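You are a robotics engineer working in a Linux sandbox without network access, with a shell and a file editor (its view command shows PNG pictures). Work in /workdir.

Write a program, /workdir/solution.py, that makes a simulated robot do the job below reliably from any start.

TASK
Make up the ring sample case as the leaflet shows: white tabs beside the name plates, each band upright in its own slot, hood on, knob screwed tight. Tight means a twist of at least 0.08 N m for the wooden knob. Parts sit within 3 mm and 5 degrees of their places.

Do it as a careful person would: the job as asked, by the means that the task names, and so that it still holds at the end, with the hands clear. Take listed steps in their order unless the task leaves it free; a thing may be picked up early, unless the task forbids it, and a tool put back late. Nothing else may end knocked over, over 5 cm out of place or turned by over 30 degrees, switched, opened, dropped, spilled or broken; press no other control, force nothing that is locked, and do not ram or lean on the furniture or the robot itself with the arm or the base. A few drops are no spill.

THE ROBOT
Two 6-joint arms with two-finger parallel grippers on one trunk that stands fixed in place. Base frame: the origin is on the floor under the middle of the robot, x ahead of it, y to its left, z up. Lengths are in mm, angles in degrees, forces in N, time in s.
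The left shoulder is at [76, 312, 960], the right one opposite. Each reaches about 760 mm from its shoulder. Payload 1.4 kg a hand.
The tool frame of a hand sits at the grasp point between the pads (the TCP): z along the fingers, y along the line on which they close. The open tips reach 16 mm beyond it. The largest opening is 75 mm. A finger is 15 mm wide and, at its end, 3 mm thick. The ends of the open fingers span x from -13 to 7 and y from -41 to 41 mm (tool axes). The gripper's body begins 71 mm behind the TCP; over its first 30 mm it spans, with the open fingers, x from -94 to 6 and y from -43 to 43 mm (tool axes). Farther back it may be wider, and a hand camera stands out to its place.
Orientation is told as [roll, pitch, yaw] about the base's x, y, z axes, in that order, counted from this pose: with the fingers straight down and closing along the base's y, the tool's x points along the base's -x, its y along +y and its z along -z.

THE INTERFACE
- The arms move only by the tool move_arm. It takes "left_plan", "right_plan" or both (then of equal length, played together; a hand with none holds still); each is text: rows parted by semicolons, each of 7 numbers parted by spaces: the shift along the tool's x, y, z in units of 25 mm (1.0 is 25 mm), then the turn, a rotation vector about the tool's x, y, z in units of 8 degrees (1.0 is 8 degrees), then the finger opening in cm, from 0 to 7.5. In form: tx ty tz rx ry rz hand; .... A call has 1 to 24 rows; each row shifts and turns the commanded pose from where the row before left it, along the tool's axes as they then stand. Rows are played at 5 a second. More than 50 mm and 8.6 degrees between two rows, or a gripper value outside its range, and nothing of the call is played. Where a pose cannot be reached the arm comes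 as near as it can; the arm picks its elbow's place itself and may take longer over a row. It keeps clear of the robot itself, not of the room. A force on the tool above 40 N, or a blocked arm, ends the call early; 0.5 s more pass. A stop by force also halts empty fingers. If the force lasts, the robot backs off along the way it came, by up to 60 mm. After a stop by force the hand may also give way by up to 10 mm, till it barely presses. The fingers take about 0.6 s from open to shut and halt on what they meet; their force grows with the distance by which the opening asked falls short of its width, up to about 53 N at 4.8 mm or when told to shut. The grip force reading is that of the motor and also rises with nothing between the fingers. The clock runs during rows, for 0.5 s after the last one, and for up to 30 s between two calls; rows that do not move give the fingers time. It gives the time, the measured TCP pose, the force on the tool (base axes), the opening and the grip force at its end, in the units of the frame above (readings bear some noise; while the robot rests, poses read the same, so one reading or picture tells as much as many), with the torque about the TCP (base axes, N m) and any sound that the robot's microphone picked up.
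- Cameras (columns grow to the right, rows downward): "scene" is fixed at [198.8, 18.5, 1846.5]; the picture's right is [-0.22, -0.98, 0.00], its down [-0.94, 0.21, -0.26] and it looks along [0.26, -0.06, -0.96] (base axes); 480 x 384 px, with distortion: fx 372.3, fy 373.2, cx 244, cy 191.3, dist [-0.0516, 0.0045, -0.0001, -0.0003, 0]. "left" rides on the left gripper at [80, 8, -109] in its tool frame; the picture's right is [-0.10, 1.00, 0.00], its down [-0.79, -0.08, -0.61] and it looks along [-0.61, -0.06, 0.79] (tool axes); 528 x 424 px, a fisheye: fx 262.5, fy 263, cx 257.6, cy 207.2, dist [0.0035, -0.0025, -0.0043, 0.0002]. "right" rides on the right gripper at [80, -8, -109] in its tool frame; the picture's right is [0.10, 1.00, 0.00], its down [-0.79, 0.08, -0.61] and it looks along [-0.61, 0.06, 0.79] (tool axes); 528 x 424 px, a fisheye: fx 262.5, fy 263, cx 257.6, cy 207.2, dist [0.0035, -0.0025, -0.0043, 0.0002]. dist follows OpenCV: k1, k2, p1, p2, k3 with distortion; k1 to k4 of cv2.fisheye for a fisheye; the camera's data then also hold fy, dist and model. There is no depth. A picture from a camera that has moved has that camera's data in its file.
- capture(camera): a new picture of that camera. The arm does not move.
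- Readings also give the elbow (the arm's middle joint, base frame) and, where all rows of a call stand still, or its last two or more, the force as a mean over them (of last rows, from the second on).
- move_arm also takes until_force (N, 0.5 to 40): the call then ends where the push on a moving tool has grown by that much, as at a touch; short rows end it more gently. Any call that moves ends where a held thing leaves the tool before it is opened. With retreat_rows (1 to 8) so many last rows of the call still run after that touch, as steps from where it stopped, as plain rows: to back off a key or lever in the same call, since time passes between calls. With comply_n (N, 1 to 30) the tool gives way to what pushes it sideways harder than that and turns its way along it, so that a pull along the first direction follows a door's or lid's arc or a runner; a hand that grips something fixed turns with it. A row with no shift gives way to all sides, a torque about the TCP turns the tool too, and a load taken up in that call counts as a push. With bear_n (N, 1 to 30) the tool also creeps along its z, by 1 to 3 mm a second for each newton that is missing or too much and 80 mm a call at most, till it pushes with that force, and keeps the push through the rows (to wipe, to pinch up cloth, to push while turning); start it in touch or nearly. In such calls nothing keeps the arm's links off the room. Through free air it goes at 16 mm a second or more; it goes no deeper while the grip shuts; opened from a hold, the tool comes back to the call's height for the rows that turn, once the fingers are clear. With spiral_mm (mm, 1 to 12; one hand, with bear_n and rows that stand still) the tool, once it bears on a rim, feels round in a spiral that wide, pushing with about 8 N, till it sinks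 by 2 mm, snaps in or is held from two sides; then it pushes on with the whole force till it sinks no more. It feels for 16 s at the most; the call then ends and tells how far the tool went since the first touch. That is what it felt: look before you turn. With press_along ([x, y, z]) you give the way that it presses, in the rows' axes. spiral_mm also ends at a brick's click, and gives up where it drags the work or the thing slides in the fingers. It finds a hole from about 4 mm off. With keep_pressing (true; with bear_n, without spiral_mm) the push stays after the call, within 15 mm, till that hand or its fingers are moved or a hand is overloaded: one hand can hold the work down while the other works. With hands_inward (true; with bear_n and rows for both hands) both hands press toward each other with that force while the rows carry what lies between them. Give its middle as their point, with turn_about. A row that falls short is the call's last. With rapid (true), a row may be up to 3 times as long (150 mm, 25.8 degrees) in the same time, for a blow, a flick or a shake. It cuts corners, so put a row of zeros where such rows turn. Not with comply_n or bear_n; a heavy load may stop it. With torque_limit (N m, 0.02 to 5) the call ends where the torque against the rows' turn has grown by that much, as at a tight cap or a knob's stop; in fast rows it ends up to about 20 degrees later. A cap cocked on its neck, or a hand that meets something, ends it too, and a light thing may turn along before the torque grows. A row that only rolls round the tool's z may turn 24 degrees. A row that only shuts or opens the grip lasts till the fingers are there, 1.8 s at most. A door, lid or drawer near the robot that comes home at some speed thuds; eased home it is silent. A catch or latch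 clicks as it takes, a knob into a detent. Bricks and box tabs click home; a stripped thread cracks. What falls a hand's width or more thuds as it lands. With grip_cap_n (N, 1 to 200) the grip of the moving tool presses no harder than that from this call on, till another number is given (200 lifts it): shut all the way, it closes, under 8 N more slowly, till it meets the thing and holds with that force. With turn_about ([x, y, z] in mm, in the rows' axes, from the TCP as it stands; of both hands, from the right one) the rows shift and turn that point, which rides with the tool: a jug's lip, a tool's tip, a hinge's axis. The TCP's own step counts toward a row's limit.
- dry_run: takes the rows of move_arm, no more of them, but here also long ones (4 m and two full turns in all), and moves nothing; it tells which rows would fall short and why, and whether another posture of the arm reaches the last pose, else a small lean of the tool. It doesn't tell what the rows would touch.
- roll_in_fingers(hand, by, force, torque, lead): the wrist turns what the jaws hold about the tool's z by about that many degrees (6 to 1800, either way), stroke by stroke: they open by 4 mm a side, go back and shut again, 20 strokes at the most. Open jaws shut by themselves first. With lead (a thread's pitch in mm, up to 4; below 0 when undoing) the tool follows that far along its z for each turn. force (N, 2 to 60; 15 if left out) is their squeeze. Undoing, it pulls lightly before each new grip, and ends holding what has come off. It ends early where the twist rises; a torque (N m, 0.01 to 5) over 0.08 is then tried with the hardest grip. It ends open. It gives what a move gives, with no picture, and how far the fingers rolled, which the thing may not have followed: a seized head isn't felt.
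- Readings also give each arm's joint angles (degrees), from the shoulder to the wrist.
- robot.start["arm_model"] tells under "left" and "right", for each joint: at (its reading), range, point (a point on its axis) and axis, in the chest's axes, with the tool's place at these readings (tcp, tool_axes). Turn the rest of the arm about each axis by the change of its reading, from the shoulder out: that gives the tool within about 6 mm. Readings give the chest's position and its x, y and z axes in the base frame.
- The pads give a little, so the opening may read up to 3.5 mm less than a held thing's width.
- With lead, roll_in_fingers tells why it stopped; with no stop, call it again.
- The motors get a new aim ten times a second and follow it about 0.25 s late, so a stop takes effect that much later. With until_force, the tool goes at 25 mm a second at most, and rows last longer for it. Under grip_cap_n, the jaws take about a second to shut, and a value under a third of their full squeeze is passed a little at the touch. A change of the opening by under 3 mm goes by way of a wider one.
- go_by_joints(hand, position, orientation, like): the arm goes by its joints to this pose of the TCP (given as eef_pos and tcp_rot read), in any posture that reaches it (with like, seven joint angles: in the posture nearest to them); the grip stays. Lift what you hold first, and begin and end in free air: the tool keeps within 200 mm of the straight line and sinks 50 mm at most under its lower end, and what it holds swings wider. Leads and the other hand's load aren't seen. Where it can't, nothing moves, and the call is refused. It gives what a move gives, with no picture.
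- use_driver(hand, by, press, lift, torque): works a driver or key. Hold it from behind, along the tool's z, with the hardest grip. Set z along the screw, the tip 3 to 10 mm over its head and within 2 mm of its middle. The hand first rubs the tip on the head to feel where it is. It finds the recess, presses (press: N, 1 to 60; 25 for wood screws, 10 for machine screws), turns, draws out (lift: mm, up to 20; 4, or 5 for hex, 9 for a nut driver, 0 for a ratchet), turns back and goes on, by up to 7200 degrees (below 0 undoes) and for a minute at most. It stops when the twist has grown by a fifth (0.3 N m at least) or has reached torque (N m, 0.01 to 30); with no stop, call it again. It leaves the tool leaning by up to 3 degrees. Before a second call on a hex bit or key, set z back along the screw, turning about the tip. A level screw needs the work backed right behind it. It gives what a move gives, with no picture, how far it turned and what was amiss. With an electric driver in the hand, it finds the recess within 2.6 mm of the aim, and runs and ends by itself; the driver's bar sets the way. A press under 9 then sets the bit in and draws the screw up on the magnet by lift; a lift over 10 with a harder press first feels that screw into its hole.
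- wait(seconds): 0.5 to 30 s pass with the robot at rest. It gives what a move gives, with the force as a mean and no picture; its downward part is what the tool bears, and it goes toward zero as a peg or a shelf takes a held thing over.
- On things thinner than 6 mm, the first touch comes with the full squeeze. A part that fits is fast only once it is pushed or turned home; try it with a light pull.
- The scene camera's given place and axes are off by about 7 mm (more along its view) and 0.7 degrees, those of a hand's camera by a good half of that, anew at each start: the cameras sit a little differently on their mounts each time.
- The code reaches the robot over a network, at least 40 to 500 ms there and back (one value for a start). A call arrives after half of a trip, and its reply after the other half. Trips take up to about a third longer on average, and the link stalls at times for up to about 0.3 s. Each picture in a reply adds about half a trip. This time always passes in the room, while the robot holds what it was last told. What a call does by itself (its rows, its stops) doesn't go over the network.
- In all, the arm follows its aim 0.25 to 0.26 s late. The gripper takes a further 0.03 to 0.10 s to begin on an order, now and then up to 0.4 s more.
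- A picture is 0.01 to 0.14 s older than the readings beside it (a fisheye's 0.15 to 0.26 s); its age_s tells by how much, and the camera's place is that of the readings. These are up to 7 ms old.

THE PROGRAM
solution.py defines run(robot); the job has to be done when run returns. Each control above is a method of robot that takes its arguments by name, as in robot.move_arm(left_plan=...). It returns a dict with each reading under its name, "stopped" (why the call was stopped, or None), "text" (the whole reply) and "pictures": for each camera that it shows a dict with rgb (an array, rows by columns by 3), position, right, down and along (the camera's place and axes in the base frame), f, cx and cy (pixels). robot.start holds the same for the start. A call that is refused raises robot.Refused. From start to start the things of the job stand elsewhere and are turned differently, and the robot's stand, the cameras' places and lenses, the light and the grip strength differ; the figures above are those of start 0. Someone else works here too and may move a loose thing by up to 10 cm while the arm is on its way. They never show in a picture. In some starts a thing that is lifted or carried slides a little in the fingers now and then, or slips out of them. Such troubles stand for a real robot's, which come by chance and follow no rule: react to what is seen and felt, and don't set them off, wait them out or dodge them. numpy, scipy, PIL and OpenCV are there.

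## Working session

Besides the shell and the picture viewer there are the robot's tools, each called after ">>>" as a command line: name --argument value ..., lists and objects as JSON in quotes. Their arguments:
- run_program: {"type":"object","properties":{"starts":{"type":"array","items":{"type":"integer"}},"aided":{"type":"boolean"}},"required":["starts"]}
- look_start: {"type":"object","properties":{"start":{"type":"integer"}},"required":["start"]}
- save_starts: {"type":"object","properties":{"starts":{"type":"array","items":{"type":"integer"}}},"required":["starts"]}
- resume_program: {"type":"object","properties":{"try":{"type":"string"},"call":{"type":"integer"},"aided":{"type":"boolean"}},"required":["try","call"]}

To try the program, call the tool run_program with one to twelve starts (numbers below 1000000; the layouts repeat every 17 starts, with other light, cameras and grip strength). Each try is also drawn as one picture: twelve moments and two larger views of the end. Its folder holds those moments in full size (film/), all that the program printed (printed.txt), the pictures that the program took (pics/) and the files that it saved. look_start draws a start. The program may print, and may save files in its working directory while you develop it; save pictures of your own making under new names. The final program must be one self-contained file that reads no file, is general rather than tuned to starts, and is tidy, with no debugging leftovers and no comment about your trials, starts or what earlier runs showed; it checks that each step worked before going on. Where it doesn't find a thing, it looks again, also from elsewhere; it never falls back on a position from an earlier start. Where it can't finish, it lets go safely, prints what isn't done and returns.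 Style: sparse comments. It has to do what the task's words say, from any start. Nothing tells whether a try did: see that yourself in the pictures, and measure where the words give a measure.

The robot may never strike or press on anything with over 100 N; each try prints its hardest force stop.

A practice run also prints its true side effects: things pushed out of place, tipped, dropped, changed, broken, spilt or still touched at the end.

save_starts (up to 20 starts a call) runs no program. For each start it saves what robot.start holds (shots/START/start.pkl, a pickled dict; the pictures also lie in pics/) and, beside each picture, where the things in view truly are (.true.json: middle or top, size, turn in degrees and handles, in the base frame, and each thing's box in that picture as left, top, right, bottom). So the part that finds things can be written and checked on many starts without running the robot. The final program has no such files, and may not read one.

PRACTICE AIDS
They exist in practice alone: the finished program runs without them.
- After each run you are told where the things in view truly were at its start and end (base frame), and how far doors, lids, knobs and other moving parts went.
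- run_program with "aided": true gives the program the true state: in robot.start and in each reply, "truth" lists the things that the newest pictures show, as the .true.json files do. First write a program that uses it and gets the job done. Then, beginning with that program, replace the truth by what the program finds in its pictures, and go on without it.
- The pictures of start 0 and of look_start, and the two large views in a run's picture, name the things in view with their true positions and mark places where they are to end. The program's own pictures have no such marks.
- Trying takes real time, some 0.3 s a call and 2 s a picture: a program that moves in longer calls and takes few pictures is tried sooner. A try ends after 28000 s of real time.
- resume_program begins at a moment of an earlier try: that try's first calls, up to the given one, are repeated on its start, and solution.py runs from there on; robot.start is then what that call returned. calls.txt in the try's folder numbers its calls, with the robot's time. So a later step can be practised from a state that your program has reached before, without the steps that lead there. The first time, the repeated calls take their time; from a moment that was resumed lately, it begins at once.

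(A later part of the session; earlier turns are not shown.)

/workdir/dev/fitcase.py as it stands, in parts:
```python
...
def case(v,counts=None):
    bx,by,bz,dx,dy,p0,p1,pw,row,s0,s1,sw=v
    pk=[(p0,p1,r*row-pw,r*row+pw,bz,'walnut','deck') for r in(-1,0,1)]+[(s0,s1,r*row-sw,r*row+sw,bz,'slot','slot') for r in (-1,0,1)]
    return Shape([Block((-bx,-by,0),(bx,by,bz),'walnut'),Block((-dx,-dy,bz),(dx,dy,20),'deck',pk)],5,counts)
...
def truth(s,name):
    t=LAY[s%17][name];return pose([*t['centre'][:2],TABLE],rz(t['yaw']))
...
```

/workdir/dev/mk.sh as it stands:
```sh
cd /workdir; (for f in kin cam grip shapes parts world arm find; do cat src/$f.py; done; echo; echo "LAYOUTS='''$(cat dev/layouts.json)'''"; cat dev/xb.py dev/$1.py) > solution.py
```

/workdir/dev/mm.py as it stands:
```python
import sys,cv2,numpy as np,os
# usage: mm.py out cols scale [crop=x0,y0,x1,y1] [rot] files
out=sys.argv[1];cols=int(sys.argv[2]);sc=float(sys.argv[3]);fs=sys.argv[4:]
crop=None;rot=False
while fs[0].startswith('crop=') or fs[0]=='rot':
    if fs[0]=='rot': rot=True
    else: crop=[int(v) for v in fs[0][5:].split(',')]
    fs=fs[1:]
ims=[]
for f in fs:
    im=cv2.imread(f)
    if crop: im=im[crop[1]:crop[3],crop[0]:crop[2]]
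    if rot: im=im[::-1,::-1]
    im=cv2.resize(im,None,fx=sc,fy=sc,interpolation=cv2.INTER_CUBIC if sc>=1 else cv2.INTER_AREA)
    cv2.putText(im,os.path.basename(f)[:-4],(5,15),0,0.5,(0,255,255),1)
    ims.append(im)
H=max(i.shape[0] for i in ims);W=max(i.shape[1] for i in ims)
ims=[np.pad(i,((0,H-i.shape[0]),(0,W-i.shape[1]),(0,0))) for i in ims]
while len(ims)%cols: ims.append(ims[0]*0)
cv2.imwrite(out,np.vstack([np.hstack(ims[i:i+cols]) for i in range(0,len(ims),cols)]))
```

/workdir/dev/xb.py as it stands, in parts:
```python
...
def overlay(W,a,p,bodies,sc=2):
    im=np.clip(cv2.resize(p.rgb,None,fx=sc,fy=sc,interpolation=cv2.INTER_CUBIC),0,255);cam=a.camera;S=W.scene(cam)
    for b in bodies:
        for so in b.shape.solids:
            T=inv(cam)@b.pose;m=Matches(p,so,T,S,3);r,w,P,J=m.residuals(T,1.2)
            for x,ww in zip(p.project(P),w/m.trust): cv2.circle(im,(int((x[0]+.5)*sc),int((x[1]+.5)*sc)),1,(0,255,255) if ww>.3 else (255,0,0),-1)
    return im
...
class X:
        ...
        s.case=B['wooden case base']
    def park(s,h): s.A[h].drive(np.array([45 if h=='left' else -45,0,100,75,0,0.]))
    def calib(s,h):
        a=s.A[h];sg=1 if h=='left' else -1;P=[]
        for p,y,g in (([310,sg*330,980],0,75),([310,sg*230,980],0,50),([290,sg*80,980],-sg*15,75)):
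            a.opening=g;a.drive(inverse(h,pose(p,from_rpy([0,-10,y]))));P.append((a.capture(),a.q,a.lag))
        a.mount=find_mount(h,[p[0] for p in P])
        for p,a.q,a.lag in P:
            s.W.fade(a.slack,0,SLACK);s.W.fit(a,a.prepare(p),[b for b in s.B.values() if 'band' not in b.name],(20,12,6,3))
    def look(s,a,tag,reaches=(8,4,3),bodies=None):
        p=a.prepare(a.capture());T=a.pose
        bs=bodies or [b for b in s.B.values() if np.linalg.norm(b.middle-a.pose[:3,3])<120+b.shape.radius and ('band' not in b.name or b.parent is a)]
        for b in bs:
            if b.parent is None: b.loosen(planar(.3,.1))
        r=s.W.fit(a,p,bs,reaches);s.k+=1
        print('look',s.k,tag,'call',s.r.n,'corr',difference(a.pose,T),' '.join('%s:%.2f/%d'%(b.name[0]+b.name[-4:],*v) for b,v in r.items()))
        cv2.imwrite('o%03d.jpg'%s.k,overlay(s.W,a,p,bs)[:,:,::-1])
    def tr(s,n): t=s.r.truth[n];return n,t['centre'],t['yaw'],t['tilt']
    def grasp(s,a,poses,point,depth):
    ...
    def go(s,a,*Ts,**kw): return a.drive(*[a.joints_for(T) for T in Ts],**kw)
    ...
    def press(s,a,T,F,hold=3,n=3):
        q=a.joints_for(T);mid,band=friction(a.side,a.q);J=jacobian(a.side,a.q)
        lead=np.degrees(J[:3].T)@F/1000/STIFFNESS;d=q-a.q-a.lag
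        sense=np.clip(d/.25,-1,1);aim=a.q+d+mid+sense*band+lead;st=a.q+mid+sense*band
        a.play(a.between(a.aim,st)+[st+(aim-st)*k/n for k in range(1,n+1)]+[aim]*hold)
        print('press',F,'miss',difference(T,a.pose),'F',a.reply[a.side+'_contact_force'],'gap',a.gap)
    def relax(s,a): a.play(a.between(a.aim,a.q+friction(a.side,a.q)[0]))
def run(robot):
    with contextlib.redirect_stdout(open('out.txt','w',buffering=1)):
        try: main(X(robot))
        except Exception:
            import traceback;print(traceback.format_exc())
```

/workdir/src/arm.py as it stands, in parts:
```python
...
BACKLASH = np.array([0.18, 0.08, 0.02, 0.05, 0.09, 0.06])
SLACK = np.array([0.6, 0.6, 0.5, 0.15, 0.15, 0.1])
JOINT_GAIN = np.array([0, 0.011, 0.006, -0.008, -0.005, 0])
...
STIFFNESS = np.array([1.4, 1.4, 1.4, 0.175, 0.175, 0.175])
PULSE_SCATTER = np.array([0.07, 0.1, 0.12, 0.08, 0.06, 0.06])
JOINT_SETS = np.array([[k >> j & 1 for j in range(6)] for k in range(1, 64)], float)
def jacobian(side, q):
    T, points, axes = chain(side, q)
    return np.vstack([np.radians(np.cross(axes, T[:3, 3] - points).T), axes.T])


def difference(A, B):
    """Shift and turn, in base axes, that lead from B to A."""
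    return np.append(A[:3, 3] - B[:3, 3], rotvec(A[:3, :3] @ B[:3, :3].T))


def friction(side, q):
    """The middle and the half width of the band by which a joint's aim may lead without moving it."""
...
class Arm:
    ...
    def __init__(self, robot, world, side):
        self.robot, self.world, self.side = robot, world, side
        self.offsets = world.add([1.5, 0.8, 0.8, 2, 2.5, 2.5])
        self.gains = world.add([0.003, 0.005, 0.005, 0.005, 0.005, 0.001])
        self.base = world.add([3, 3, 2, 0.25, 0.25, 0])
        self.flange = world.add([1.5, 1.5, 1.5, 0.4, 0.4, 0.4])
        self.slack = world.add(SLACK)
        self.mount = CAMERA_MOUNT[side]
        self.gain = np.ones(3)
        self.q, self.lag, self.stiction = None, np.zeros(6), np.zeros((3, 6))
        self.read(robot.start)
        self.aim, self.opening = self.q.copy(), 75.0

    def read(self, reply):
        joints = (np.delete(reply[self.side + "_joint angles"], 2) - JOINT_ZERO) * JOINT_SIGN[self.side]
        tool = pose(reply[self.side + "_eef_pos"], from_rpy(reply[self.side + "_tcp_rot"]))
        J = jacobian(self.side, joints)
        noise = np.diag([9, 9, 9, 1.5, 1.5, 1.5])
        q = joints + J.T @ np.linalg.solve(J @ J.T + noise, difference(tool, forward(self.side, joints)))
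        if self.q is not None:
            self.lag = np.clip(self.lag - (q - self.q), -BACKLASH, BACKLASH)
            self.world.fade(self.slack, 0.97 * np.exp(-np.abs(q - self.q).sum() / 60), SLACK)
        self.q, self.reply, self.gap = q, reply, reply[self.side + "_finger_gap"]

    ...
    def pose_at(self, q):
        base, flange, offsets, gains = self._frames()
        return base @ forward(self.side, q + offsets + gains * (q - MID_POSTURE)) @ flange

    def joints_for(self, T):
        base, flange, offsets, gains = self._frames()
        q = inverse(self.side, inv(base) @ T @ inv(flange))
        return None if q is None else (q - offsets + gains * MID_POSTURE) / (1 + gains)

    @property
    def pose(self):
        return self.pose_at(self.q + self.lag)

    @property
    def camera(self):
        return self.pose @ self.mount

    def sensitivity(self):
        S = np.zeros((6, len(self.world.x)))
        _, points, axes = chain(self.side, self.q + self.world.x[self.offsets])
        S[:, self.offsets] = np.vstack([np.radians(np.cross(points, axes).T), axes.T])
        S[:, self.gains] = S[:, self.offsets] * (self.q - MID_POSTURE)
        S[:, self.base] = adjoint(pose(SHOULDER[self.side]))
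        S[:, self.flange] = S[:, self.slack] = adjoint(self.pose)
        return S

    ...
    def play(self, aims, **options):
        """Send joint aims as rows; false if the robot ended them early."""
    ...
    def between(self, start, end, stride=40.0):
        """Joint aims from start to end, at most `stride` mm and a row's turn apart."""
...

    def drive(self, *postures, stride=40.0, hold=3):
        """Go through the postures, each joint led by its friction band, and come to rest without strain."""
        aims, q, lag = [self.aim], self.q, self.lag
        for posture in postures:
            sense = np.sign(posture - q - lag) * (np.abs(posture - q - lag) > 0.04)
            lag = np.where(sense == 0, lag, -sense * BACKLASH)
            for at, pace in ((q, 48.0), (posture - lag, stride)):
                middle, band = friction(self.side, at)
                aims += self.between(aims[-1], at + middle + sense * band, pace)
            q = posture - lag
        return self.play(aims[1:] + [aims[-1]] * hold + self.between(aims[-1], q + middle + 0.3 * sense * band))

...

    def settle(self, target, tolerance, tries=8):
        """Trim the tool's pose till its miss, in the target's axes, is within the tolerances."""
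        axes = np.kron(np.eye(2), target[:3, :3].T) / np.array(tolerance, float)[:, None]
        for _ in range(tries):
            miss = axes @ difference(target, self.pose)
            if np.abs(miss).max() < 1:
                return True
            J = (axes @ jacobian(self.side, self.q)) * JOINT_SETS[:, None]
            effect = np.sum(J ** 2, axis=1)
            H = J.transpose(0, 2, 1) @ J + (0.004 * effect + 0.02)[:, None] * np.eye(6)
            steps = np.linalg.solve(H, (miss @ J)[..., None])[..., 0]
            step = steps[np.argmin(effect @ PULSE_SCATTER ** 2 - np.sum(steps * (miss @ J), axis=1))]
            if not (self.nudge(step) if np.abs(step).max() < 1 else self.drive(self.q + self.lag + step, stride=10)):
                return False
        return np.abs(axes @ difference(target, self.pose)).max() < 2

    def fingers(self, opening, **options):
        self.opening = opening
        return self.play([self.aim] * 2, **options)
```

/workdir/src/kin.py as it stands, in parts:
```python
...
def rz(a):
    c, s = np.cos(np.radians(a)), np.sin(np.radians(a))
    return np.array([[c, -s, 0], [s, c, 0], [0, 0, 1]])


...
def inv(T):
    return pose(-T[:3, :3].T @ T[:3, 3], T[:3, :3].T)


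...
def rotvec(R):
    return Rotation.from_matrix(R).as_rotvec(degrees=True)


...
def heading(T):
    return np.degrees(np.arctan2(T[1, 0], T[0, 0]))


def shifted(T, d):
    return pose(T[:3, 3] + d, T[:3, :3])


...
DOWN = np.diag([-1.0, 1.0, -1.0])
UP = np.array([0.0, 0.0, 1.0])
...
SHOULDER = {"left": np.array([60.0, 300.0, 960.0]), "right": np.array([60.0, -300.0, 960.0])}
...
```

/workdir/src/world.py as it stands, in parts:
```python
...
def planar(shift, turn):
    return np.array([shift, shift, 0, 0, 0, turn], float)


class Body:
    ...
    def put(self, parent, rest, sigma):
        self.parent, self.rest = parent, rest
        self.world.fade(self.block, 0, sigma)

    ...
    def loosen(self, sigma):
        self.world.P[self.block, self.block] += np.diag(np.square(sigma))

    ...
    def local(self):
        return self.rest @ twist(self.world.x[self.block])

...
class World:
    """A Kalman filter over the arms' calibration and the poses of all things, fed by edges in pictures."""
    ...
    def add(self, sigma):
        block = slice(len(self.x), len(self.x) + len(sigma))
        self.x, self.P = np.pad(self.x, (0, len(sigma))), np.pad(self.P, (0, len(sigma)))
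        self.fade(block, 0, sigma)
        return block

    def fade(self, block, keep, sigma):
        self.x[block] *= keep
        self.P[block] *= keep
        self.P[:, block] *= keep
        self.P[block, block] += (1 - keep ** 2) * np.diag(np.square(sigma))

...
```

```bash
cd /workdir && grep '#' runs/010_start22/out.txt; python3 - <<'E'
p='src/arm.py';s=open(p).read()
s=s.replace("""        self.slack = world.add(SLACK)
""","""        self.slack = world.add(SLACK)
        self.wobble = world.add(WOBBLE)
""")
s=s.replace("SLACK = np.array([0.6, 0.6, 0.5, 0.15, 0.15, 0.1])","SLACK = np.array([0.6, 0.6, 0.6, 0.15, 0.15, 0.1])\nWOBBLE = np.array([0.12, 0.06, 0.04, 0.06, 0.06, 0.06])")
s=s.replace("""            self.lag = np.clip(self.lag - (q - self.q), -BACKLASH, BACKLASH)
            self.world.fade(self.slack, 0.97 * np.exp(-np.abs(q - self.q).sum() / 60), SLACK)
""","""            moved, strain = np.abs(q - self.q), q - self.aim
            floating = np.clip(self.lag - (q - self.q), -BACKLASH, BACKLASH) * np.where(moved > 0.1, 0.5, 1)
            self.lag = np.where(np.abs(strain) > 0.07, BACKLASH * np.sign(strain), floating)
            self.world.fade(self.slack, 0.97 * np.exp(-moved.sum() / 60), SLACK)
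            self.world.fade(self.wobble, 0.9 * np.exp(-(moved / 0.2) ** 2), WOBBLE)
""")
s=s.replace("return self.pose_at(self.q + self.lag)","return self.pose_at(self.links)")
s=s.replace("""    @property
    def pose(self):""","""    @property
    def links(self):
        return self.q + self.lag + self.world.x[self.wobble]

    @property
    def pose(self):""")
s=s.replace("S[:, self.offsets] = np.vstack","S[:, self.offsets] = S[:, self.wobble] = np.vstack")
a=s.index("    def drive");b=s.index("    def settle")
s=s[:a]+'''    def leading(self, posture, sense, share=1.0):
        """The aim that leads the joints through their backlash and a share of their friction band."""
        middle, band = friction(self.side, posture)
        return posture + middle + sense * (BACKLASH + share * band)

    def drive(self, *postures, stride=40.0, hold=3):
        aims, q = [self.aim], self.links
        for posture in postures:
            sense = np.clip((posture - q) / 0.08, -1, 1)
            aims += self.between(aims[-1], self.leading(q, sense), 49)
            aims += self.between(aims[-1], self.leading(posture, sense), stride)
            q = posture
        return self.play(aims[1:] + [aims[-1]] * hold + self.between(aims[-1], self.leading(q, sense, REST_SHARE)))

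    def nudge(self, step):
        """Turn joints by fractions of a degree, with one short pulse that just overcomes their friction."""
        start, band = self.links, friction(self.side, self.q)[1]
        sense = (np.sign(step) * (np.abs(step) > 0.02)).astype(int)
        kick = sense * (0.1 + self.stiction[sense, range(6)]) + step / 0.55
        peak = np.where(sense, self.leading(start, sense, 1.45) + kick, self.aim)
        before, after = (np.where(sense, self.leading(q, sense, REST_SHARE), self.aim) for q in (start, start + step))
        done = self.play(self.between(self.aim, before, 49) + self.between(before, peak, 49) + self.between(peak, after, 49))
        short = sense * (start + step - self.links)
        self.stiction[sense, range(6)] += 0.8 * short + 0.08 * (short > 0.75 * np.abs(step))
        self.stiction = np.clip(self.stiction, -0.6 * band - 0.2, 0.5 * band + 0.3)
        return done

'''+s[b:]
s=s.replace("self.drive(self.q + self.lag + step","self.drive(self.links + step")
s=s.replace("PULSE_SCATTER = np.array([0.07,","REST_SHARE = np.array([0.6, 0.3, 0.3, 0.4, 0.4, 0.4])\nPULSE_SCATTER = np.array([0.15,")
open(p,'w').write(s)
p='src/world.py';s=open(p).read()
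s=s.replace("""        self.P[block] *= keep
""","""        self.P.T[:, block] *= keep
""").replace("(1 - keep ** 2) * np.diag(np.square(sigma))","np.diag((1 - np.square(keep)) * np.square(sigma))")
open(p,'w').write(s)
p='dev/xb.py';s=open(p).read()
s=s.replace("d=q-a.q-a.lag","d=q-a.links").replace("aim=a.q+d+mid+sense*band+lead;st=a.q+mid+sense*band","aim=a.leading(q,sense)+lead;st=a.leading(a.links,sense)")
s=s.replace("overlay(s.W,a,p,bs)[:,:,::-1])","overlay(s.W,a,p,bs)[:,:,::-1].astype(np.uint8))")
open(p,'w').write(s)
E
cat > dev/e8.py <<'E'
def transfer(x,a,name,point,depth,width,parent,seats,rim,cap,turns):
    b=x.B[name];print('=====',name)
    G,pick=x.grasp(a,[[b.pose@pose(R=rz(t)) for t in turns],[parent.pose@S for S in seats]],point,depth);seat=seats[pick[1]]
    b.put(None,b.pose@pose(R=rz(turns[pick[0]])),planar(1,.5))
    a.opening=width+24
    x.go(a,shifted(b.pose@G,[0,0,70]),shifted(b.pose@G,[0,0,30]));x.look(a,'hover')
    x.settle(a,shifted(b.pose@G,[0,0,20]),[2,2,4,1,1,1])
    x.go(a,shifted(b.pose@G,[0,0,2]),stride=8);x.look(a,'down')
    x.settle(a,b.pose@G,[.7,.5,.7,1,.7,1]);x.look(a,'down2')
    T=a.pose;a.fingers(0,grip_cap_n=cap);print('grip',a.gap,a.reply[a.side+'_finger_force'],difference(a.pose,T))
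    D=inv(a.pose)@b.pose@G;rest=pose(D[:3,3]*[1,0,1],D[:3,:3])@inv(G)
    b.put(a,rest,[2,2,1,2,2,2])
    x.go(a,shifted(a.pose,[0,0,20]),shifted(a.pose,[0,0,80]),stride=12);x.look(a,'lifted');print(x.W.x[b.block],a.gap,x.tr(name),a.reply[a.side+'_contact_force'])
    tool=lambda h:parent.pose@shifted(seat,[0,0,h])@inv(b.local)
    x.go(a,shifted(tool(0),[0,0,820-(parent.pose@seat)[2,3]]));x.go(a,tool(rim+14),stride=15);b.loosen([.5]*6);x.look(a,'over');print(x.W.x[b.block])
    x.go(a,tool(rim+4),stride=5);x.settle(a,tool(rim+3),[1,1,1,.5,.5,.5]);b.loosen([.3]*6);x.look(a,'near');print(x.W.x[b.block])
    x.settle(a,tool(rim+2),[.35,.25,.8,.5,.5,.3]);x.look(a,'near2')
    def rel(): D=inv(parent.pose@seat)@b.pose;print('  rel',D[:3,3],rotvec(D[:3,:3]),x.tr(name),b.middle);return D
    rel()
    x.press(a,tool(rim-3),[0,0,-1.5]);b.loosen([.3]*6);x.look(a,'touch');D=rel()
    if D[2,3]>rim-2:
        x.relax(a)
        a.play([a.aim]*2,bear_n=6,spiral_mm=3,press_along=(a.pose[:3,:3].T@-UP).tolist());x.look(a,'spiral');rel();print(a.reply[a.side+'_contact_force']);a.aim=a.q.copy()
    else:
        x.press(a,tool(-1),[0,0,-2]);b.loosen([.3]*6);x.look(a,'home');rel();x.relax(a)
    if 'knob' in name:
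        for k in range(3):
            a.read(x.r.roll_in_fingers(hand=a.side,by=720,lead=1,torque=.12));print(a.reply['time'],a.q,a.gap,a.pose[:3,3],x.tr(name),x.tr('clear hood'),x.tr('wooden case base'));a.aim=a.q.copy()
            b.put(parent,inv(parent.pose)@b.pose,[3,3,3,.1,.1,.5]);x.look(a,'rolled');print(x.r.truth[name])
    a.fingers(width+16);b.put(parent,seat,[.5,.5,.1,.1,.1,.5])
    T=shifted(a.pose,[0,0,60]);x.go(a,shifted(a.pose,[0,0,20]),T,stride=12);print('up miss',difference(T,a.pose))
    x.look(a,'after');rel();print(x.tr('wooden case base'))
def main(x):
    x.park('left');x.calib('right');a=x.A['right']
    transfer(x,a,'clear hood',[0,0,47],17.5,6,x.case,[pose([0,0,12],rz(t)) for t in (0,180)],8,200,[0])
    transfer(x,a,'wooden knob',[0,0,16],7,26,x.B['clear hood'],[pose([0,0,47],rz(t)) for t in range(0,360,20)],10,20,list(range(0,360,20)))
E
sh dev/mk.sh e8
```

```text
   # 68 move_arm stopped in row 2 (left hand): it sank and bears again, or is held from two sides; the commanded pose is now the measured one ['the left tool went since the first touch: [1.7, -1.6, -6.8]', 'stopped in row 2 (left hand): it sank and bears again, or is held from two sides; the commanded pose is now the measured one']
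```

>>> run_program --starts '[31]' --aided true

```text
start 31: the program ran to its end; ended at 281 s after 81 calls; force stops 0; side effects: none; picture: runs/011_start31/film.png
truly, at the start (base frame, mm): wooden case base middle [401.0, -3.0, 750.0], turned -180.0 degrees; blue velvet bar middle [258.0, 62.0, 750.0], turned 88.0 degrees; rose gold name plate middle [480.0, -310.0, 760.0], turned -86.0 degrees; narrow rose gold band middle [415.0, 236.0, 756.0], turned -92.0 degrees; medium rose gold band middle [501.0, 290.0, 756.0], turned -92.0 degrees; wide rose gold band middle [455.0, 176.0, 756.0], turned -92.0 degrees; red velvet bar middle [249.0, 348.0, 750.0], turned -176.0 degrees; yellow gold name plate middle [472.0, -215.0, 760.0], turned -86.0 degrees; medium yellow gold band middle [457.0, 234.0, 756.0], turned -92.0 degrees; wide yellow gold band middle [417.0, 294.0, 756.0], turned -92.0 degrees; green velvet bar middle [317.0, 241.0, 750.0], turned -90.0 degrees; white gold name plate middle [476.0, -262.0, 760.0], turned -86.0 degrees; medium white gold band middle [413.0, 178.0, 756.0], turned -92.0 degrees; wide white gold band middle [499.0, 232.0, 756.0], turned -92.0 degrees; clear hood middle [293.0, -314.0, 768.0], turned -75.0 degrees; wooden knob middle [468.0, -140.0, 752.0], turned -146.0 degrees
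truly, at the end (base frame, mm): wooden case base middle [406.0, -2.0, 750.0], turned -180.0 degrees; blue velvet bar middle [258.0, 62.0, 750.0], turned 88.0 degrees; rose gold name plate middle [480.0, -310.0, 760.0], turned -86.0 degrees; narrow rose gold band middle [415.0, 236.0, 756.0], turned -92.0 degrees; medium rose gold band middle [501.0, 290.0, 756.0], turned -92.0 degrees; wide rose gold band middle [455.0, 176.0, 756.0], turned -92.0 degrees; red velvet bar middle [249.0, 348.0, 750.0], turned -176.0 degrees; yellow gold name plate middle [472.0, -215.0, 760.0], turned -86.0 degrees; narrow yellow gold band middle [497.0, 174.0, 756.0], turned -92.0 degrees; medium yellow gold band middle [457.0, 234.0, 756.0], turned -92.0 degrees; wide yellow gold band middle [417.0, 294.0, 756.0], turned -92.0 degrees; green velvet bar middle [317.0, 241.0, 750.0], turned -90.0 degrees; white gold name plate middle [476.0, -262.0, 760.0], turned -86.0 degrees; medium white gold band middle [413.0, 178.0, 756.0], turned -92.0 degrees; wide white gold band middle [499.0, 232.0, 756.0], turned -92.0 degrees; clear hood middle [407.0, -2.0, 780.0], turned 0.0 degrees
```

```bash
cd /workdir; cut -c1-420 runs/011_start31/out.txt
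```

```text
===== clear hood
grasp cost 2.968503041581897
look 1 hover call 9 corr [ 2.06 -0.62  0.48  0.34 -0.49 -0.02] chood:0.86/112
settle True 1 [-0.19  0.95 -9.12  0.08  0.01 -0.91] -> [ 0.27  1.52 -2.09 -0.02 -0.01  0.56]
look 2 down call 12 corr [-0.2   0.21 -0.34 -0.03 -0.14  0.06] chood:0.82/103
settle True 1 [-0.62 -0.23 -2.3  -0.13  0.28  0.06] -> [ 0.17 -0.22  0.34  0.   -0.14  0.02]
look 3 down2 call 14 corr [ 0.15 -0.05  0.09  0.02 -0.11  0.  ] chood:0.80/103
grip 4.6 53.6 [ 0.01 -0.23  0.04  0.03 -0.03  0.01]
look 4 lifted call 17 corr [0. 0. 0. 0. 0. 0.] chood:0.82/90
[ 0.3  -0.08  0.16 -0.14 -0.   -0.04] 4.6 ('clear hood', [292.0, -314.0, 845.0], -75.0, 0) [0.4, 0.7, -3.7]
look 5 over call 20 corr [ 2.66 -1.54  3.91  0.09 -0.39 -0.26] wbase:0.53/368 chood:0.80/90 b bar:0.65/11
[ 0.21 -0.04  0.03 -0.04  0.05 -0.03]
settle True 8 [-1.14  2.42 -0.21  0.33 -0.16  0.2 ] -> [-0.88  1.57 -0.37  0.08 -0.09  0.08]
look 6 near call 30 corr [-0.05 -0.7  -0.77 -0.15  0.1  -0.01] wbase:0.49/357 chood:0.85/89 b bar:0.67/9
[ 0.34  0.18 -0.01  0.14 -0.06 -0.21]
settle True 5 [-0.76  2.23 -0.56  0.05 -0.09  0.27] -> [-0.27 -0.03  0.76 -0.47 -0.1  -0.11]
look 7 near2 call 36 corr [ 0.2  -0.27  0.02  0.    0.03 -0.03] wbase:0.45/356 chood:0.86/90 b bar:0.69/11
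  rel [0.29 0.34 9.24] [0.51 0.1  0.02] ('clear hood', [405.0, -5.0, 801.0], 0.0, 0) [401.91  -2.91 789.74]
press [0, 0, -1.5] miss [-0.58  0.83  2.76  0.03 -0.11 -0.02] F [2.9, 1.4, 4.6] gap 4.6
look 8 touch call 38 corr [-0.08 -0.13  0.15 -0.    0.1   0.01] wbase:0.49/349 chood:0.83/89 b bar:0.67/6
  rel [ 0.14 -0.87  2.4 ] [0.09 0.12 0.02] ('clear hood', [405.0, -5.0, 801.0], 0.0, 0) [401.94  -3.99 782.9 ]
press [0, 0, -2] miss [-0.21  0.92 -3.01 -0.12 -0.08 -0.03] F [0.9, -0.4, 6.8] gap 4.6
look 9 home call 40 corr [ 0.15 -0.12  0.32  0.01  0.05 -0.  ] wbase:0.49/349 chood:0.82/89 b bar:0.67/6
  rel [ 0.2  -0.84  2.35] [0.19 0.12 0.02] ('clear hood', [405.0, -5.0, 801.0], 0.0, 0) [402.02  -4.08 782.85]
up miss [ 0.6  -0.92  0.07 -0.08  0.37 -0.12]
look 10 after call 44 corr [ 0.33 -0.35 -0.11 -0.07 -0.2  -0.06] wbase:0.55/411 chood:0.66/127
  rel [ 0.74 -0.77  0.08] [0.02 0.01 0.01] ('clear hood', [405.0, -5.0, 801.0], 0.0, 0) [402.45  -3.78 780.58]
('wooden case base', [401.0, -3.0, 750.0], -180.0, 0)
===== wooden knob
grasp cost 1.2320124503437477
look 11 hover call 46 corr [-0.19  1.07 -0.86  0.06  0.07  0.03] wbase:0.22/315 chood:0.53/122 wknob:0.41/42 wlate:0.10/38 ylate:0.46/38
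settle True 3 [ 3.02  1.21 -5.13  0.37 -0.84  1.02] -> [-1.17 -0.96 -1.25 -0.61  0.3   0.04]
look 12 down call 51 corr [ 0.2  -0.11 -0.61 -0.04 -0.03  0.07] wbase:0.21/284 chood:0.57/78 wknob:0.31/42 wlate:0.14/38 ylate:0.55/38
settle True 3 [ 3.27  1.22  0.57  0.01 -0.65  0.09] -> [ 0.23  0.05 -0.17 -0.19 -0.13 -0.18]
look 13 down2 call 55 corr [ 0.17  0.1   0.34  0.01 -0.03  0.04] wbase:0.22/282 chood:0.60/80 wknob:0.30/42 wlate:0.15/38 ylate:0.51/38
grip 25.0 16.3 [ 0.12  0.05 -0.07  0.01 -0.02 -0.  ]
look 14 lifted call 58 corr [-0.02 -0.6   0.18 -0.01  0.12 -0.12] wbase:0.32/421 chood:0.72/151 wknob:0.50/23 ylate:0.38/38
[ 0.5  -0.19  0.6   1.12 -0.47 -0.01] 25.0 ('wooden knob', [468.0, -140.0, 752.0], -146.0, 0) [1.8, 1.9, -1.6]
look 15 over call 61 corr [ 0.95  0.8  -0.48  0.18 -0.12 -0.02] wbase:0.42/376 chood:0.64/122 wknob:0.40/22
[ 0.78 -0.07  2.14  1.44 -1.92 -0.03]
settle True 1 [ 0.68 -1.21 -1.04 -0.02 -0.02 -0.23] -> [ 0.82 -0.68 -0.    0.2   0.05  0.17]
look 16 near call 64 corr [-0.4  -0.73 -0.15 -0.17  0.04 -0.01] wbase:0.44/398 chood:0.57/111 wknob:0.43/23 b bar:0.56/119
[ 1.03  0.05  2.69  1.42 -1.94 -0.04]
settle True 2 [ 1.16  0.27 -1.32  0.4  -0.01  0.23] -> [-0.08  0.25 -0.38  0.39  0.17 -0.15]
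look 17 near2 call 67 corr [ 0.11 -0.05  0.04 -0.03 -0.06  0.02] wbase:0.45/399 chood:0.55/111 wknob:0.43/23 b bar:0.56/117
  rel [ 0.8   0.35 12.76] [ 0.14 -0.53  0.17] ('wooden knob', [468.0, -140.0, 752.0], -146.0, 0) [402.24  -3.33 824.27]
press [0, 0, -1.5] miss [ 0.26  0.2  -3.46  0.4   0.14 -0.26] F [3.0, 1.7, 4.8] gap 25.0
look 18 touch call 69 corr [ 0.3  -0.33  0.12 -0.01 -0.02 -0.06] wbase:0.41/398 chood:0.76/108 wknob:0.38/23 b bar:0.55/116
  rel [ 1.16  0.21 10.69] [ 0.05 -0.43  0.11] ('wooden knob', [468.0, -140.0, 752.0], -146.0, 0) [402.09  -3.53 822.26]
   # 71 move_arm None ['the right tool went since the first touch: [0.1, 0.0, -0.9]']
look 19 spiral call 72 corr [ 1.06 -1.8   0.54 -0.07  0.01 -0.21] wbase:0.43/398 chood:0.74/109 wknob:0.32/23 b bar:0.54/120
  rel [ 1.2   0.47 10.12] [ 1.29 -0.2  -0.35] ('wooden knob', [468.0, -140.0, 752.0], -146.0, 0) [402.09  -3.26 821.76]
[-0.1, -0.4, 8.0]
   # 73 roll_in_fingers None ['fingers rolled: 169.0', 'strokes: 4']
176.0 [  34.37   44.74   80.47   56.77    3.97 -116.98] 75.0 [404.98  -0.36 819.43] ('wooden knob', [468.0, -140.0, 752.0], -146.0, 0) ('clear hood', [403.0, -2.0, 780.0], 0.0, 0) ('wooden case base', [402.0, -2.0, 750.0], -180.0, 0)
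look 20 rolled call 74 corr [-3.3   1.76 -0.3  -0.25  0.09  0.35] wbase:0.35/361 chood:0.34/78 wknob:0.34/40 b bar:0.72/104
{'name': 'wooden knob', 'centre': [468.0, -140.0, 752.0], 'size': [26.0, 26.0, 24.0], 'yaw': -146.0, 'tilt': 0, 'foot_top_z': [740.0, 764.0]}
   # 75 roll_in_fingers None ['fingers rolled: 3.0', 'strokes: 3']
243.4 [  34.7    46.32   77.7    62.98    6.59 -116.69] 74.6 [383.54   2.29 820.1 ] ('wooden knob', [468.0, -140.0, 752.0], -146.0, 0) ('clear hood', [406.0, -1.0, 780.0], 0.0, 0) ('wooden case base', [405.0, -2.0, 750.0], -180.0, 0)
look 21 rolled call 76 corr [-1.12 -0.13  0.87 -0.12 -0.06 -0.02] wbase:0.26/340 chood:0.33/81 wknob:0.31/26 b bar:0.71/106
{'name': 'wooden knob', 'centre': [468.0, -140.0, 752.0], 'size': [26.0, 26.0, 24.0], 'yaw': -146.0, 'tilt': 0, 'foot_top_z': [740.0, 764.0]}
   # 77 roll_in_fingers the arm has no room for the strokes ['fingers rolled: 3.0', 'strokes: 3', 'stopped: the arm has no room for the strokes']
276.1 [  35.18   48.63   73.92   61.49    5.31 -117.11] 24.3 [401.05  14.18 817.3 ] ('wooden knob', [468.0, -140.0, 752.0], -146.0, 0) ('clear hood', [406.0, -2.0, 780.0], 0.0, 0) ('wooden case base', [406.0, -2.0, 750.0], -180.0, 0)
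look 22 rolled call 78 corr [ 0.35 -0.3  -0.4   0.07 -0.1  -0.05] wbase:0.25/333 chood:0.24/106 wknob:0.54/20 b bar:0.73/117
{'name': 'wooden knob', 'centre': [468.0, -140.0, 752.0], 'size': [26.0, 26.0, 24.0], 'yaw': -146.0, 'tilt': 0, 'foot_top_z': [740.0, 764.0]}
up miss [ 1.43  0.3  -0.81  0.03 -0.1  -0.04]
look 23 after call 81 corr [ 0.62 -0.21  0.28  0.06 -0.15 -0.05] wbase:0.36/395 chood:0.54/130 wknob:0.15/42
  rel [0.45 0.4  0.01] [-0.  0. -0.] ('wooden knob', [468.0, -140.0, 752.0], -146.0, 0) [404.24  -1.6  811.72]
('wooden case base', [406.0, -2.0, 750.0], -180.0, 0)
```

```bash
cd /workdir; ls runs/011_start31/film; tail -12 runs/011_start31/calls.txt; cat runs/011_start31/printed.txt; python3 dev/mm.py dev/m0.png 3 0.7 crop=150,0,900,600 rot runs/011_start31/o0{03,09,13,17,19,20}.jpg
```

```text
00_0s.png
01_11s.png
02_22s.png
03_33s.png
04_45s.png
05_56s.png
06_67s.png
07_78s.png
08_92s.png
09_116s.png
10_243s.png
11_281s.png
70 98.2 s move_arm
71 116.1 s move_arm
72 116.2 s capture
73 176.0 s roll_in_fingers
74 176.2 s capture
75 243.4 s roll_in_fingers
76 243.5 s capture
77 276.1 s roll_in_fingers
78 276.1 s capture
79 277.6 s move_arm
80 280.6 s move_arm
81 280.7 s capture
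```

View /workdir/dev/m0.png

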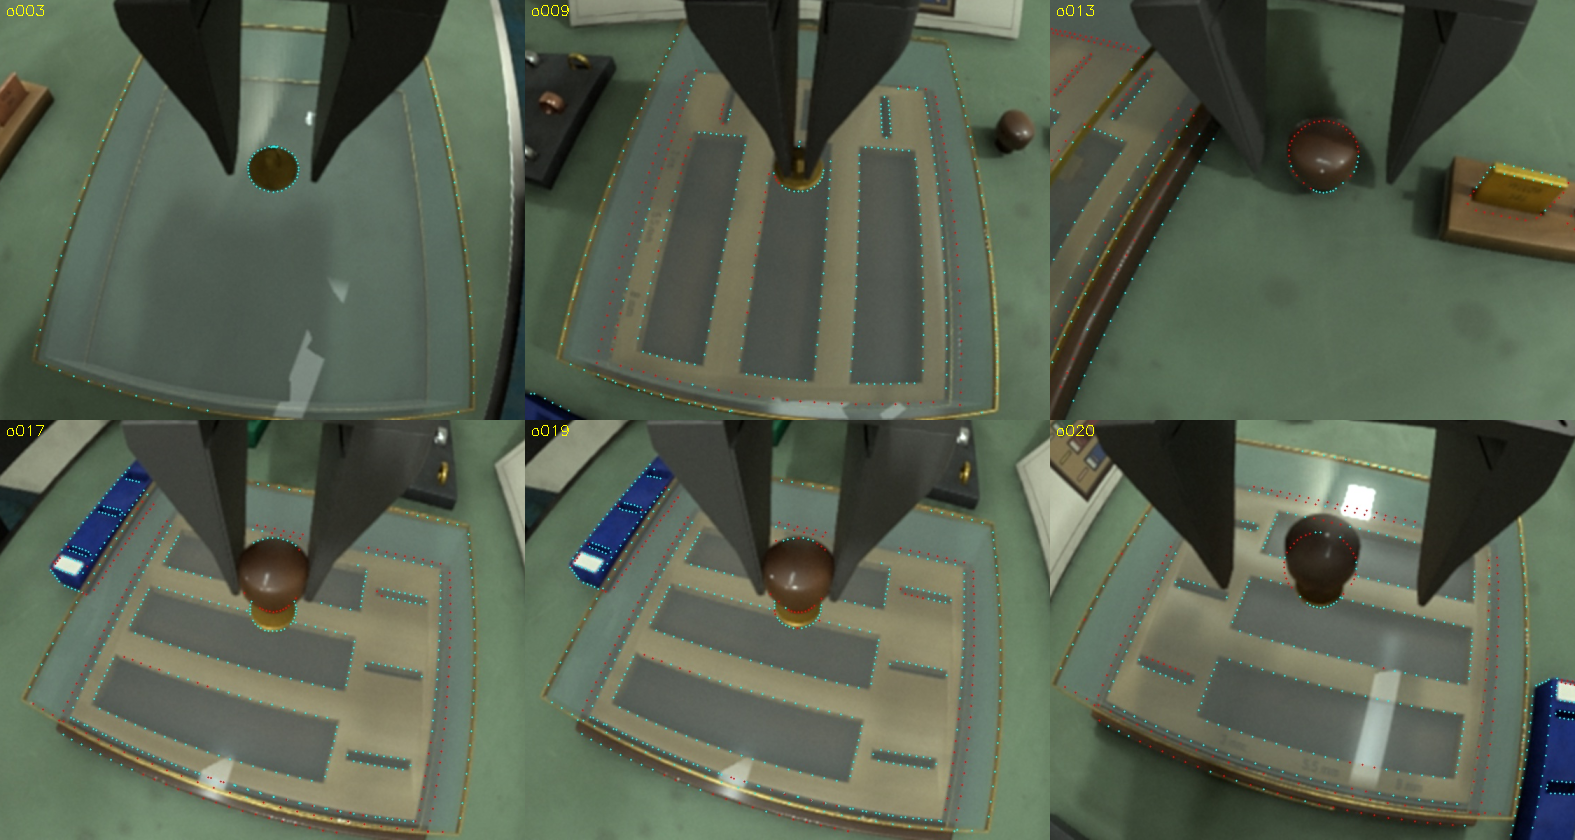

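View /workdir/runs/011_start31/film.png

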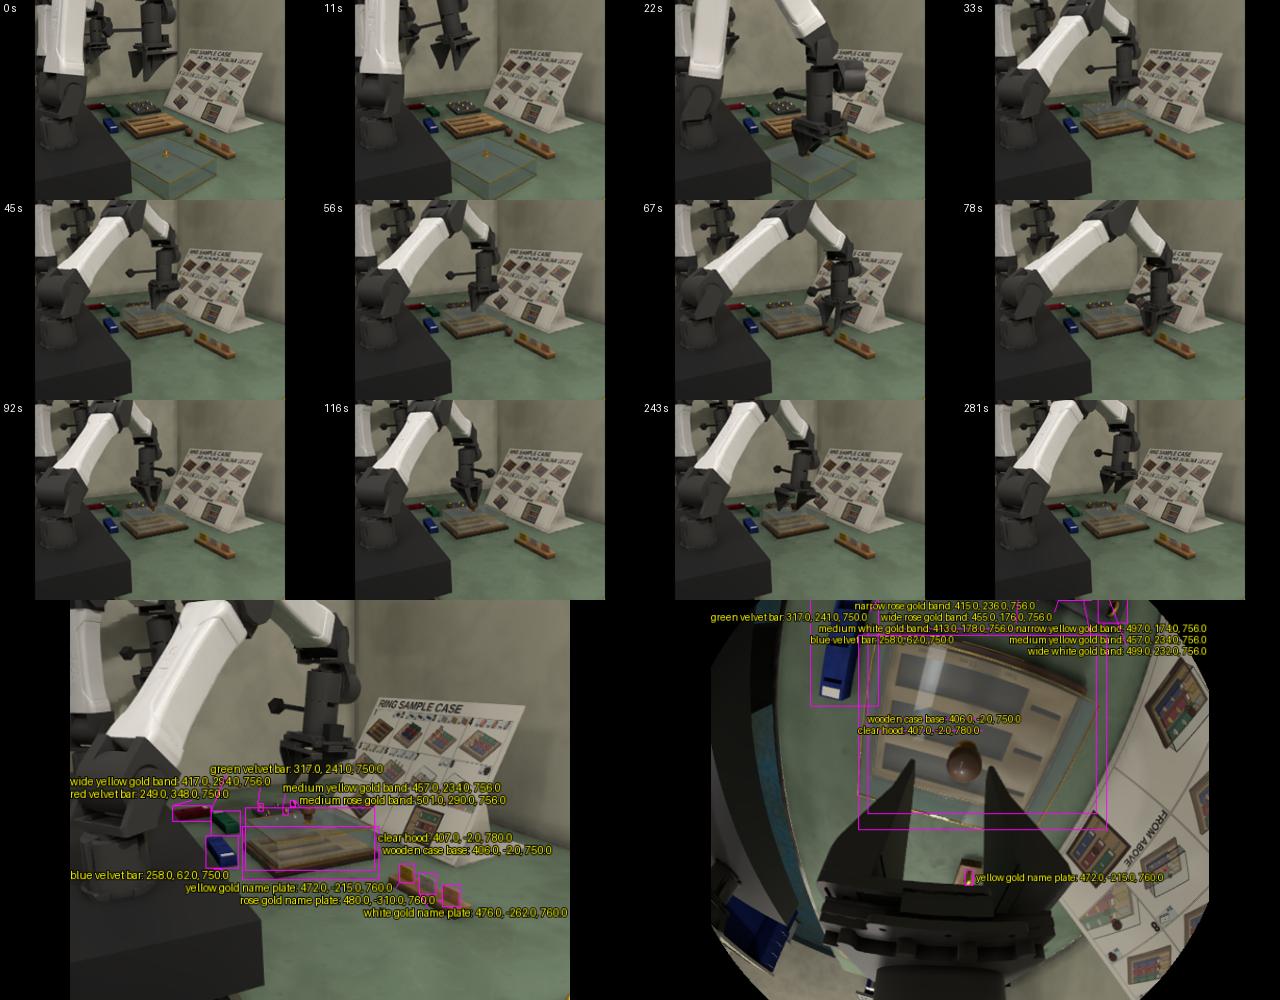

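```bash
cd /workdir && python3 - <<'E'
p='dev/xb.py';s=open(p).read()
s=s.replace("    def park(s,h)","""    def save(s):
        for a in s.A.values(): a.robot=None
        pickle.dump((s.W,s.A,s.B,s.case,s.k),open('ck%d.pkl'%s.r.n,'wb'));print('checkpoint',s.r.n)
        for a in s.A.values(): a.robot=s.r
    def load(s,f):
        s.W,s.A,s.B,s.case,s.k=pickle.load(open(f,'rb'))
        for a in s.A.values(): a.robot=s.r
    def park(s,h)""")
s=s.replace("def run(robot):","""def run(robot):
    import sys,types
    m=sys.modules[World.__module__]=types.ModuleType('m');m.__dict__.update(globals())""")
open(p,'w').write(s)
p='dev/e8.py';s=open(p).read()
a=s.index("    if D[2,3]>rim-2:");b=s.index("    a.fingers(width+16)")
s=s[:a]+'''    if 'knob' in name: x.save();return screw(x,a)
    if D[2,3]>rim-2:
        x.relax(a)
        a.play([a.aim]*2,bear_n=6,spiral_mm=3,press_along=(a.pose[:3,:3].T@-UP).tolist());x.look(a,'spiral');rel();print(a.reply[a.side+'_contact_force']);a.aim=a.q.copy()
    else:
        x.press(a,tool(-1),[0,0,-2]);b.loosen([.3]*6);x.look(a,'home');rel();x.relax(a)
'''+s[b:]+'''
def follow(a,qs,F=(0,0,0),hold=2):
    qs=np.array(qs);v=np.gradient(qs,axis=0)
    aims=[a.leading(q,np.clip(d/.08,-1,1))+np.degrees(jacobian(a.side,q)[:3].T)@F/1000/STIFFNESS for q,d in zip(qs,v)]
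    led=[m+d*[0,0,0,.6,.6,.6] for m,d in zip(aims,v)]
    a.play(a.between(a.aim,aims[0])+led[1:-1]+[aims[-1]]*hold)
    return aims[-1]
def screw(x,a):
    b=x.B['wooden knob'];H=x.B['clear hood'];z=a.pose[2,3]
    def tool(yaw,dz=0): return pose([*H.pose[:2,3],z+dz],rz(yaw)@DOWN)
    yaw=heading(a.pose@pose(R=DOWN));mid=np.degrees(np.arctan2(*(H.pose[:3,3]-SHOULDER[a.side])[1::-1]))
    for k in range(7):
        while yaw>mid-90:
            ys=yaw-4*np.arange(min(13,int((yaw-mid+98)/4)+1));qs=[a.joints_for(tool(y)) for y in ys];yaw=ys[-1]
            follow(a,qs,[0,0,-1],4)
            print('turn',round(yaw),'lag',a.links-qs[-1],'miss',difference(a.pose,tool(yaw)),'F',a.reply[a.side+'_contact_force'],a.reply[a.side+'_moment'][2],a.gap,a.reply[a.side+'_finger_force'])
            z=a.pose[2,3]
        x.relax(a);a.fingers(60)
        b.put(H,pose([0,0,(inv(H.pose)@b.pose)[2,3]]),[.5,.5,3,0,0,0]);x.case.loosen(planar(2,3));x.look(a,'open',(16,8,4,3));print('knob',b.local[:3,3],x.case.pose[:2,3],heading(x.case.pose),x.tr('wooden case base'),x.tr('wooden knob'))
        x.save()
        z=b.pose[2,3]+23
        ys=np.linspace(yaw,mid+98,30);yaw=ys[-1];follow(a,[a.joints_for(tool(y,4)) for y in ys]);x.look(a,'back')
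        x.settle(a,tool(yaw),[.5,.5,1,.7,.7,2]);a.fingers(0,grip_cap_n=8)
'''
open('dev/e9.py','w').write(s)
E
sh dev/mk.sh e9
```

```text
(no output)
```

>>> run_program --starts '[31]' --aided true

```text
start 31: the program ran to its end; ended at 123 s after 84 calls; force stops 0; side effects: none; picture: runs/012_start31/film.png
truly, at the start (base frame, mm): wooden case base middle [401.0, -3.0, 750.0], turned -180.0 degrees; blue velvet bar middle [258.0, 62.0, 750.0], turned 88.0 degrees; rose gold name plate middle [480.0, -310.0, 760.0], turned -86.0 degrees; narrow rose gold band middle [415.0, 236.0, 756.0], turned -92.0 degrees; medium rose gold band middle [501.0, 290.0, 756.0], turned -92.0 degrees; wide rose gold band middle [455.0, 176.0, 756.0], turned -92.0 degrees; red velvet bar middle [249.0, 348.0, 750.0], turned -176.0 degrees; yellow gold name plate middle [472.0, -215.0, 760.0], turned -86.0 degrees; medium yellow gold band middle [457.0, 234.0, 756.0], turned -92.0 degrees; wide yellow gold band middle [417.0, 294.0, 756.0], turned -92.0 degrees; green velvet bar middle [317.0, 241.0, 750.0], turned -90.0 degrees; white gold name plate middle [476.0, -262.0, 760.0], turned -86.0 degrees; medium white gold band middle [413.0, 178.0, 756.0], turned -92.0 degrees; wide white gold band middle [499.0, 232.0, 756.0], turned -92.0 degrees; clear hood middle [293.0, -314.0, 768.0], turned -75.0 degrees; wooden knob middle [468.0, -140.0, 752.0], turned -146.0 degrees
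truly, at the end (base frame, mm): wooden case base middle [401.0, -3.0, 750.0], turned -180.0 degrees; blue velvet bar middle [258.0, 62.0, 750.0], turned 88.0 degrees; rose gold name plate middle [480.0, -310.0, 760.0], turned -86.0 degrees; narrow rose gold band middle [415.0, 236.0, 756.0], turned -92.0 degrees; wide rose gold band middle [455.0, 176.0, 756.0], turned -92.0 degrees; red velvet bar middle [249.0, 348.0, 750.0], turned -176.0 degrees; yellow gold name plate middle [472.0, -215.0, 760.0], turned -86.0 degrees; narrow yellow gold band middle [497.0, 174.0, 756.0], turned -92.0 degrees; medium yellow gold band middle [457.0, 234.0, 756.0], turned -92.0 degrees; wide yellow gold band middle [417.0, 294.0, 756.0], turned -92.0 degrees; green velvet bar middle [317.0, 241.0, 750.0], turned -90.0 degrees; white gold name plate middle [476.0, -262.0, 760.0], turned -86.0 degrees; medium white gold band middle [413.0, 178.0, 756.0], turned -92.0 degrees; wide white gold band middle [499.0, 232.0, 756.0], turned -92.0 degrees; clear hood middle [402.0, -3.0, 780.0], turned 0.0 degrees; wooden knob middle [402.0, -3.0, 818.0], turned 143.0 degrees
```

```bash
cd /workdir; sed -n '/look 18/,$p' runs/012_start31/out.txt | cut -c1-200 | grep -v -e settle -e back
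```

```text
look 18 touch call 76 corr [ 0.39 -0.17  0.61 -0.03 -0.07  0.01] wbase:0.36/370 chood:0.56/139 wknob:0.46/25 b bar:0.50/123
  rel [ 0.46 -0.25  9.81] [-0.14 -0.64  0.02] ('wooden knob', [468.0, -140.0, 752.0], -146.0, 0) [400.96  -3.5  821.37]
checkpoint 76
turn 52 lag [-0.01 -0.14  0.24 -0.25  0.35  0.24] miss [-0.39  0.78 -0.13  0.35  0.13  0.23] F [-7.8, -5.8, 0.5] 0.05 25.0 15.9
turn 4 lag [ 0.16  0.01 -0.03 -0.33  0.08  0.37] miss [ 0.23  1.8  -0.17  0.27 -0.23  0.54] F [6.1, 5.4, 0.1] 0.07 25.0 16.0
turn -44 lag [ 0.12 -0.17  0.4  -0.64  0.07  0.04] miss [ 0.03  1.37 -0.37  0.29 -0.3   0.16] F [6.9, 5.5, -0.7] 0.1 25.0 15.8
turn -56 lag [ 0.2   0.25 -0.44  0.04 -0.    0.56] miss [-0.01  1.87 -0.08  0.08 -0.12  0.76] F [6.2, 4.1, -0.7] 0.06 25.0 15.8
look 19 open call 83 corr [ 0.36  0.01  0.85  0.06 -0.29 -0.04] wbase:0.39/349 chood:0.40/95 wknob:0.44/38 b bar:0.66/46
knob [ 0.25  0.51 55.78] [401.19  -1.4 ] -179.69713700225063 ('wooden case base', [401.0, -3.0, 750.0], -180.0, 0) ('wooden knob', [468.0, -140.0, 752.0], -146.0, 0)
checkpoint 83
  File "solution.py", line 986, in run
    try: main(X(robot))
         ~~~~^^^^^^^^^^
  File "solution.py", line 1021, in main
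    transfer(x,a,'wooden knob',[0,0,16],7,26,x.B['clear hood'],[pose([0,0,47],rz(t)) for t in range(0,360,20)],10,20,list(range(0,360,20)))
    ~~~~~~~~^^^^^^^^^^^^^^^^^^^^^^^^^^^^^^^^^^^^^^^^^^^^^^^^^^^^^^^^^^^^^^^^^^^^^^^^^^^^^^^^^^^^^^^^^^^^^^^^^^^^^^^^^^^^^^^^^^^^^^^^^^^^^^^
  File "solution.py", line 1009, in transfer
    if 'knob' in name: x.save();return screw(x,a)
                                       ~~~~~^^^^^
  File "solution.py", line 1043, in screw
                                             ~~~~~~^^^^^^^^^^^^^^^^^^^^^^^^^^^^^^^^^^^^^^^^^
  File "solution.py", line 1027, in follow
    a.play(a.between(a.aim,aims[0])+led[1:-1]+[aims[-1]]*hold)
    ~~~~~~^^^^^^^^^^^^^^^^^^^^^^^^^^^^^^^^^^^^^^^^^^^^^^^^^^^^
  File "solution.py", line 774, in play
    self.read(self.robot.move_arm(**{self.side + "_plan": ";".join(rows)}, **options))
              ~~~~~~~~~~~~~~~~~~~^^^^^^^^^^^^^^^^^^^^^^^^^^^^^^^^^^^^^^^^^^^^^^^^^^^^
  File "solution.py", line 918, in f
    o=getattr(s.r,k)(**kw);s.n+=1
           ~~~~~~~~~~~~^^
Refused: row 2 steps farther than a row can; nothing moved
```

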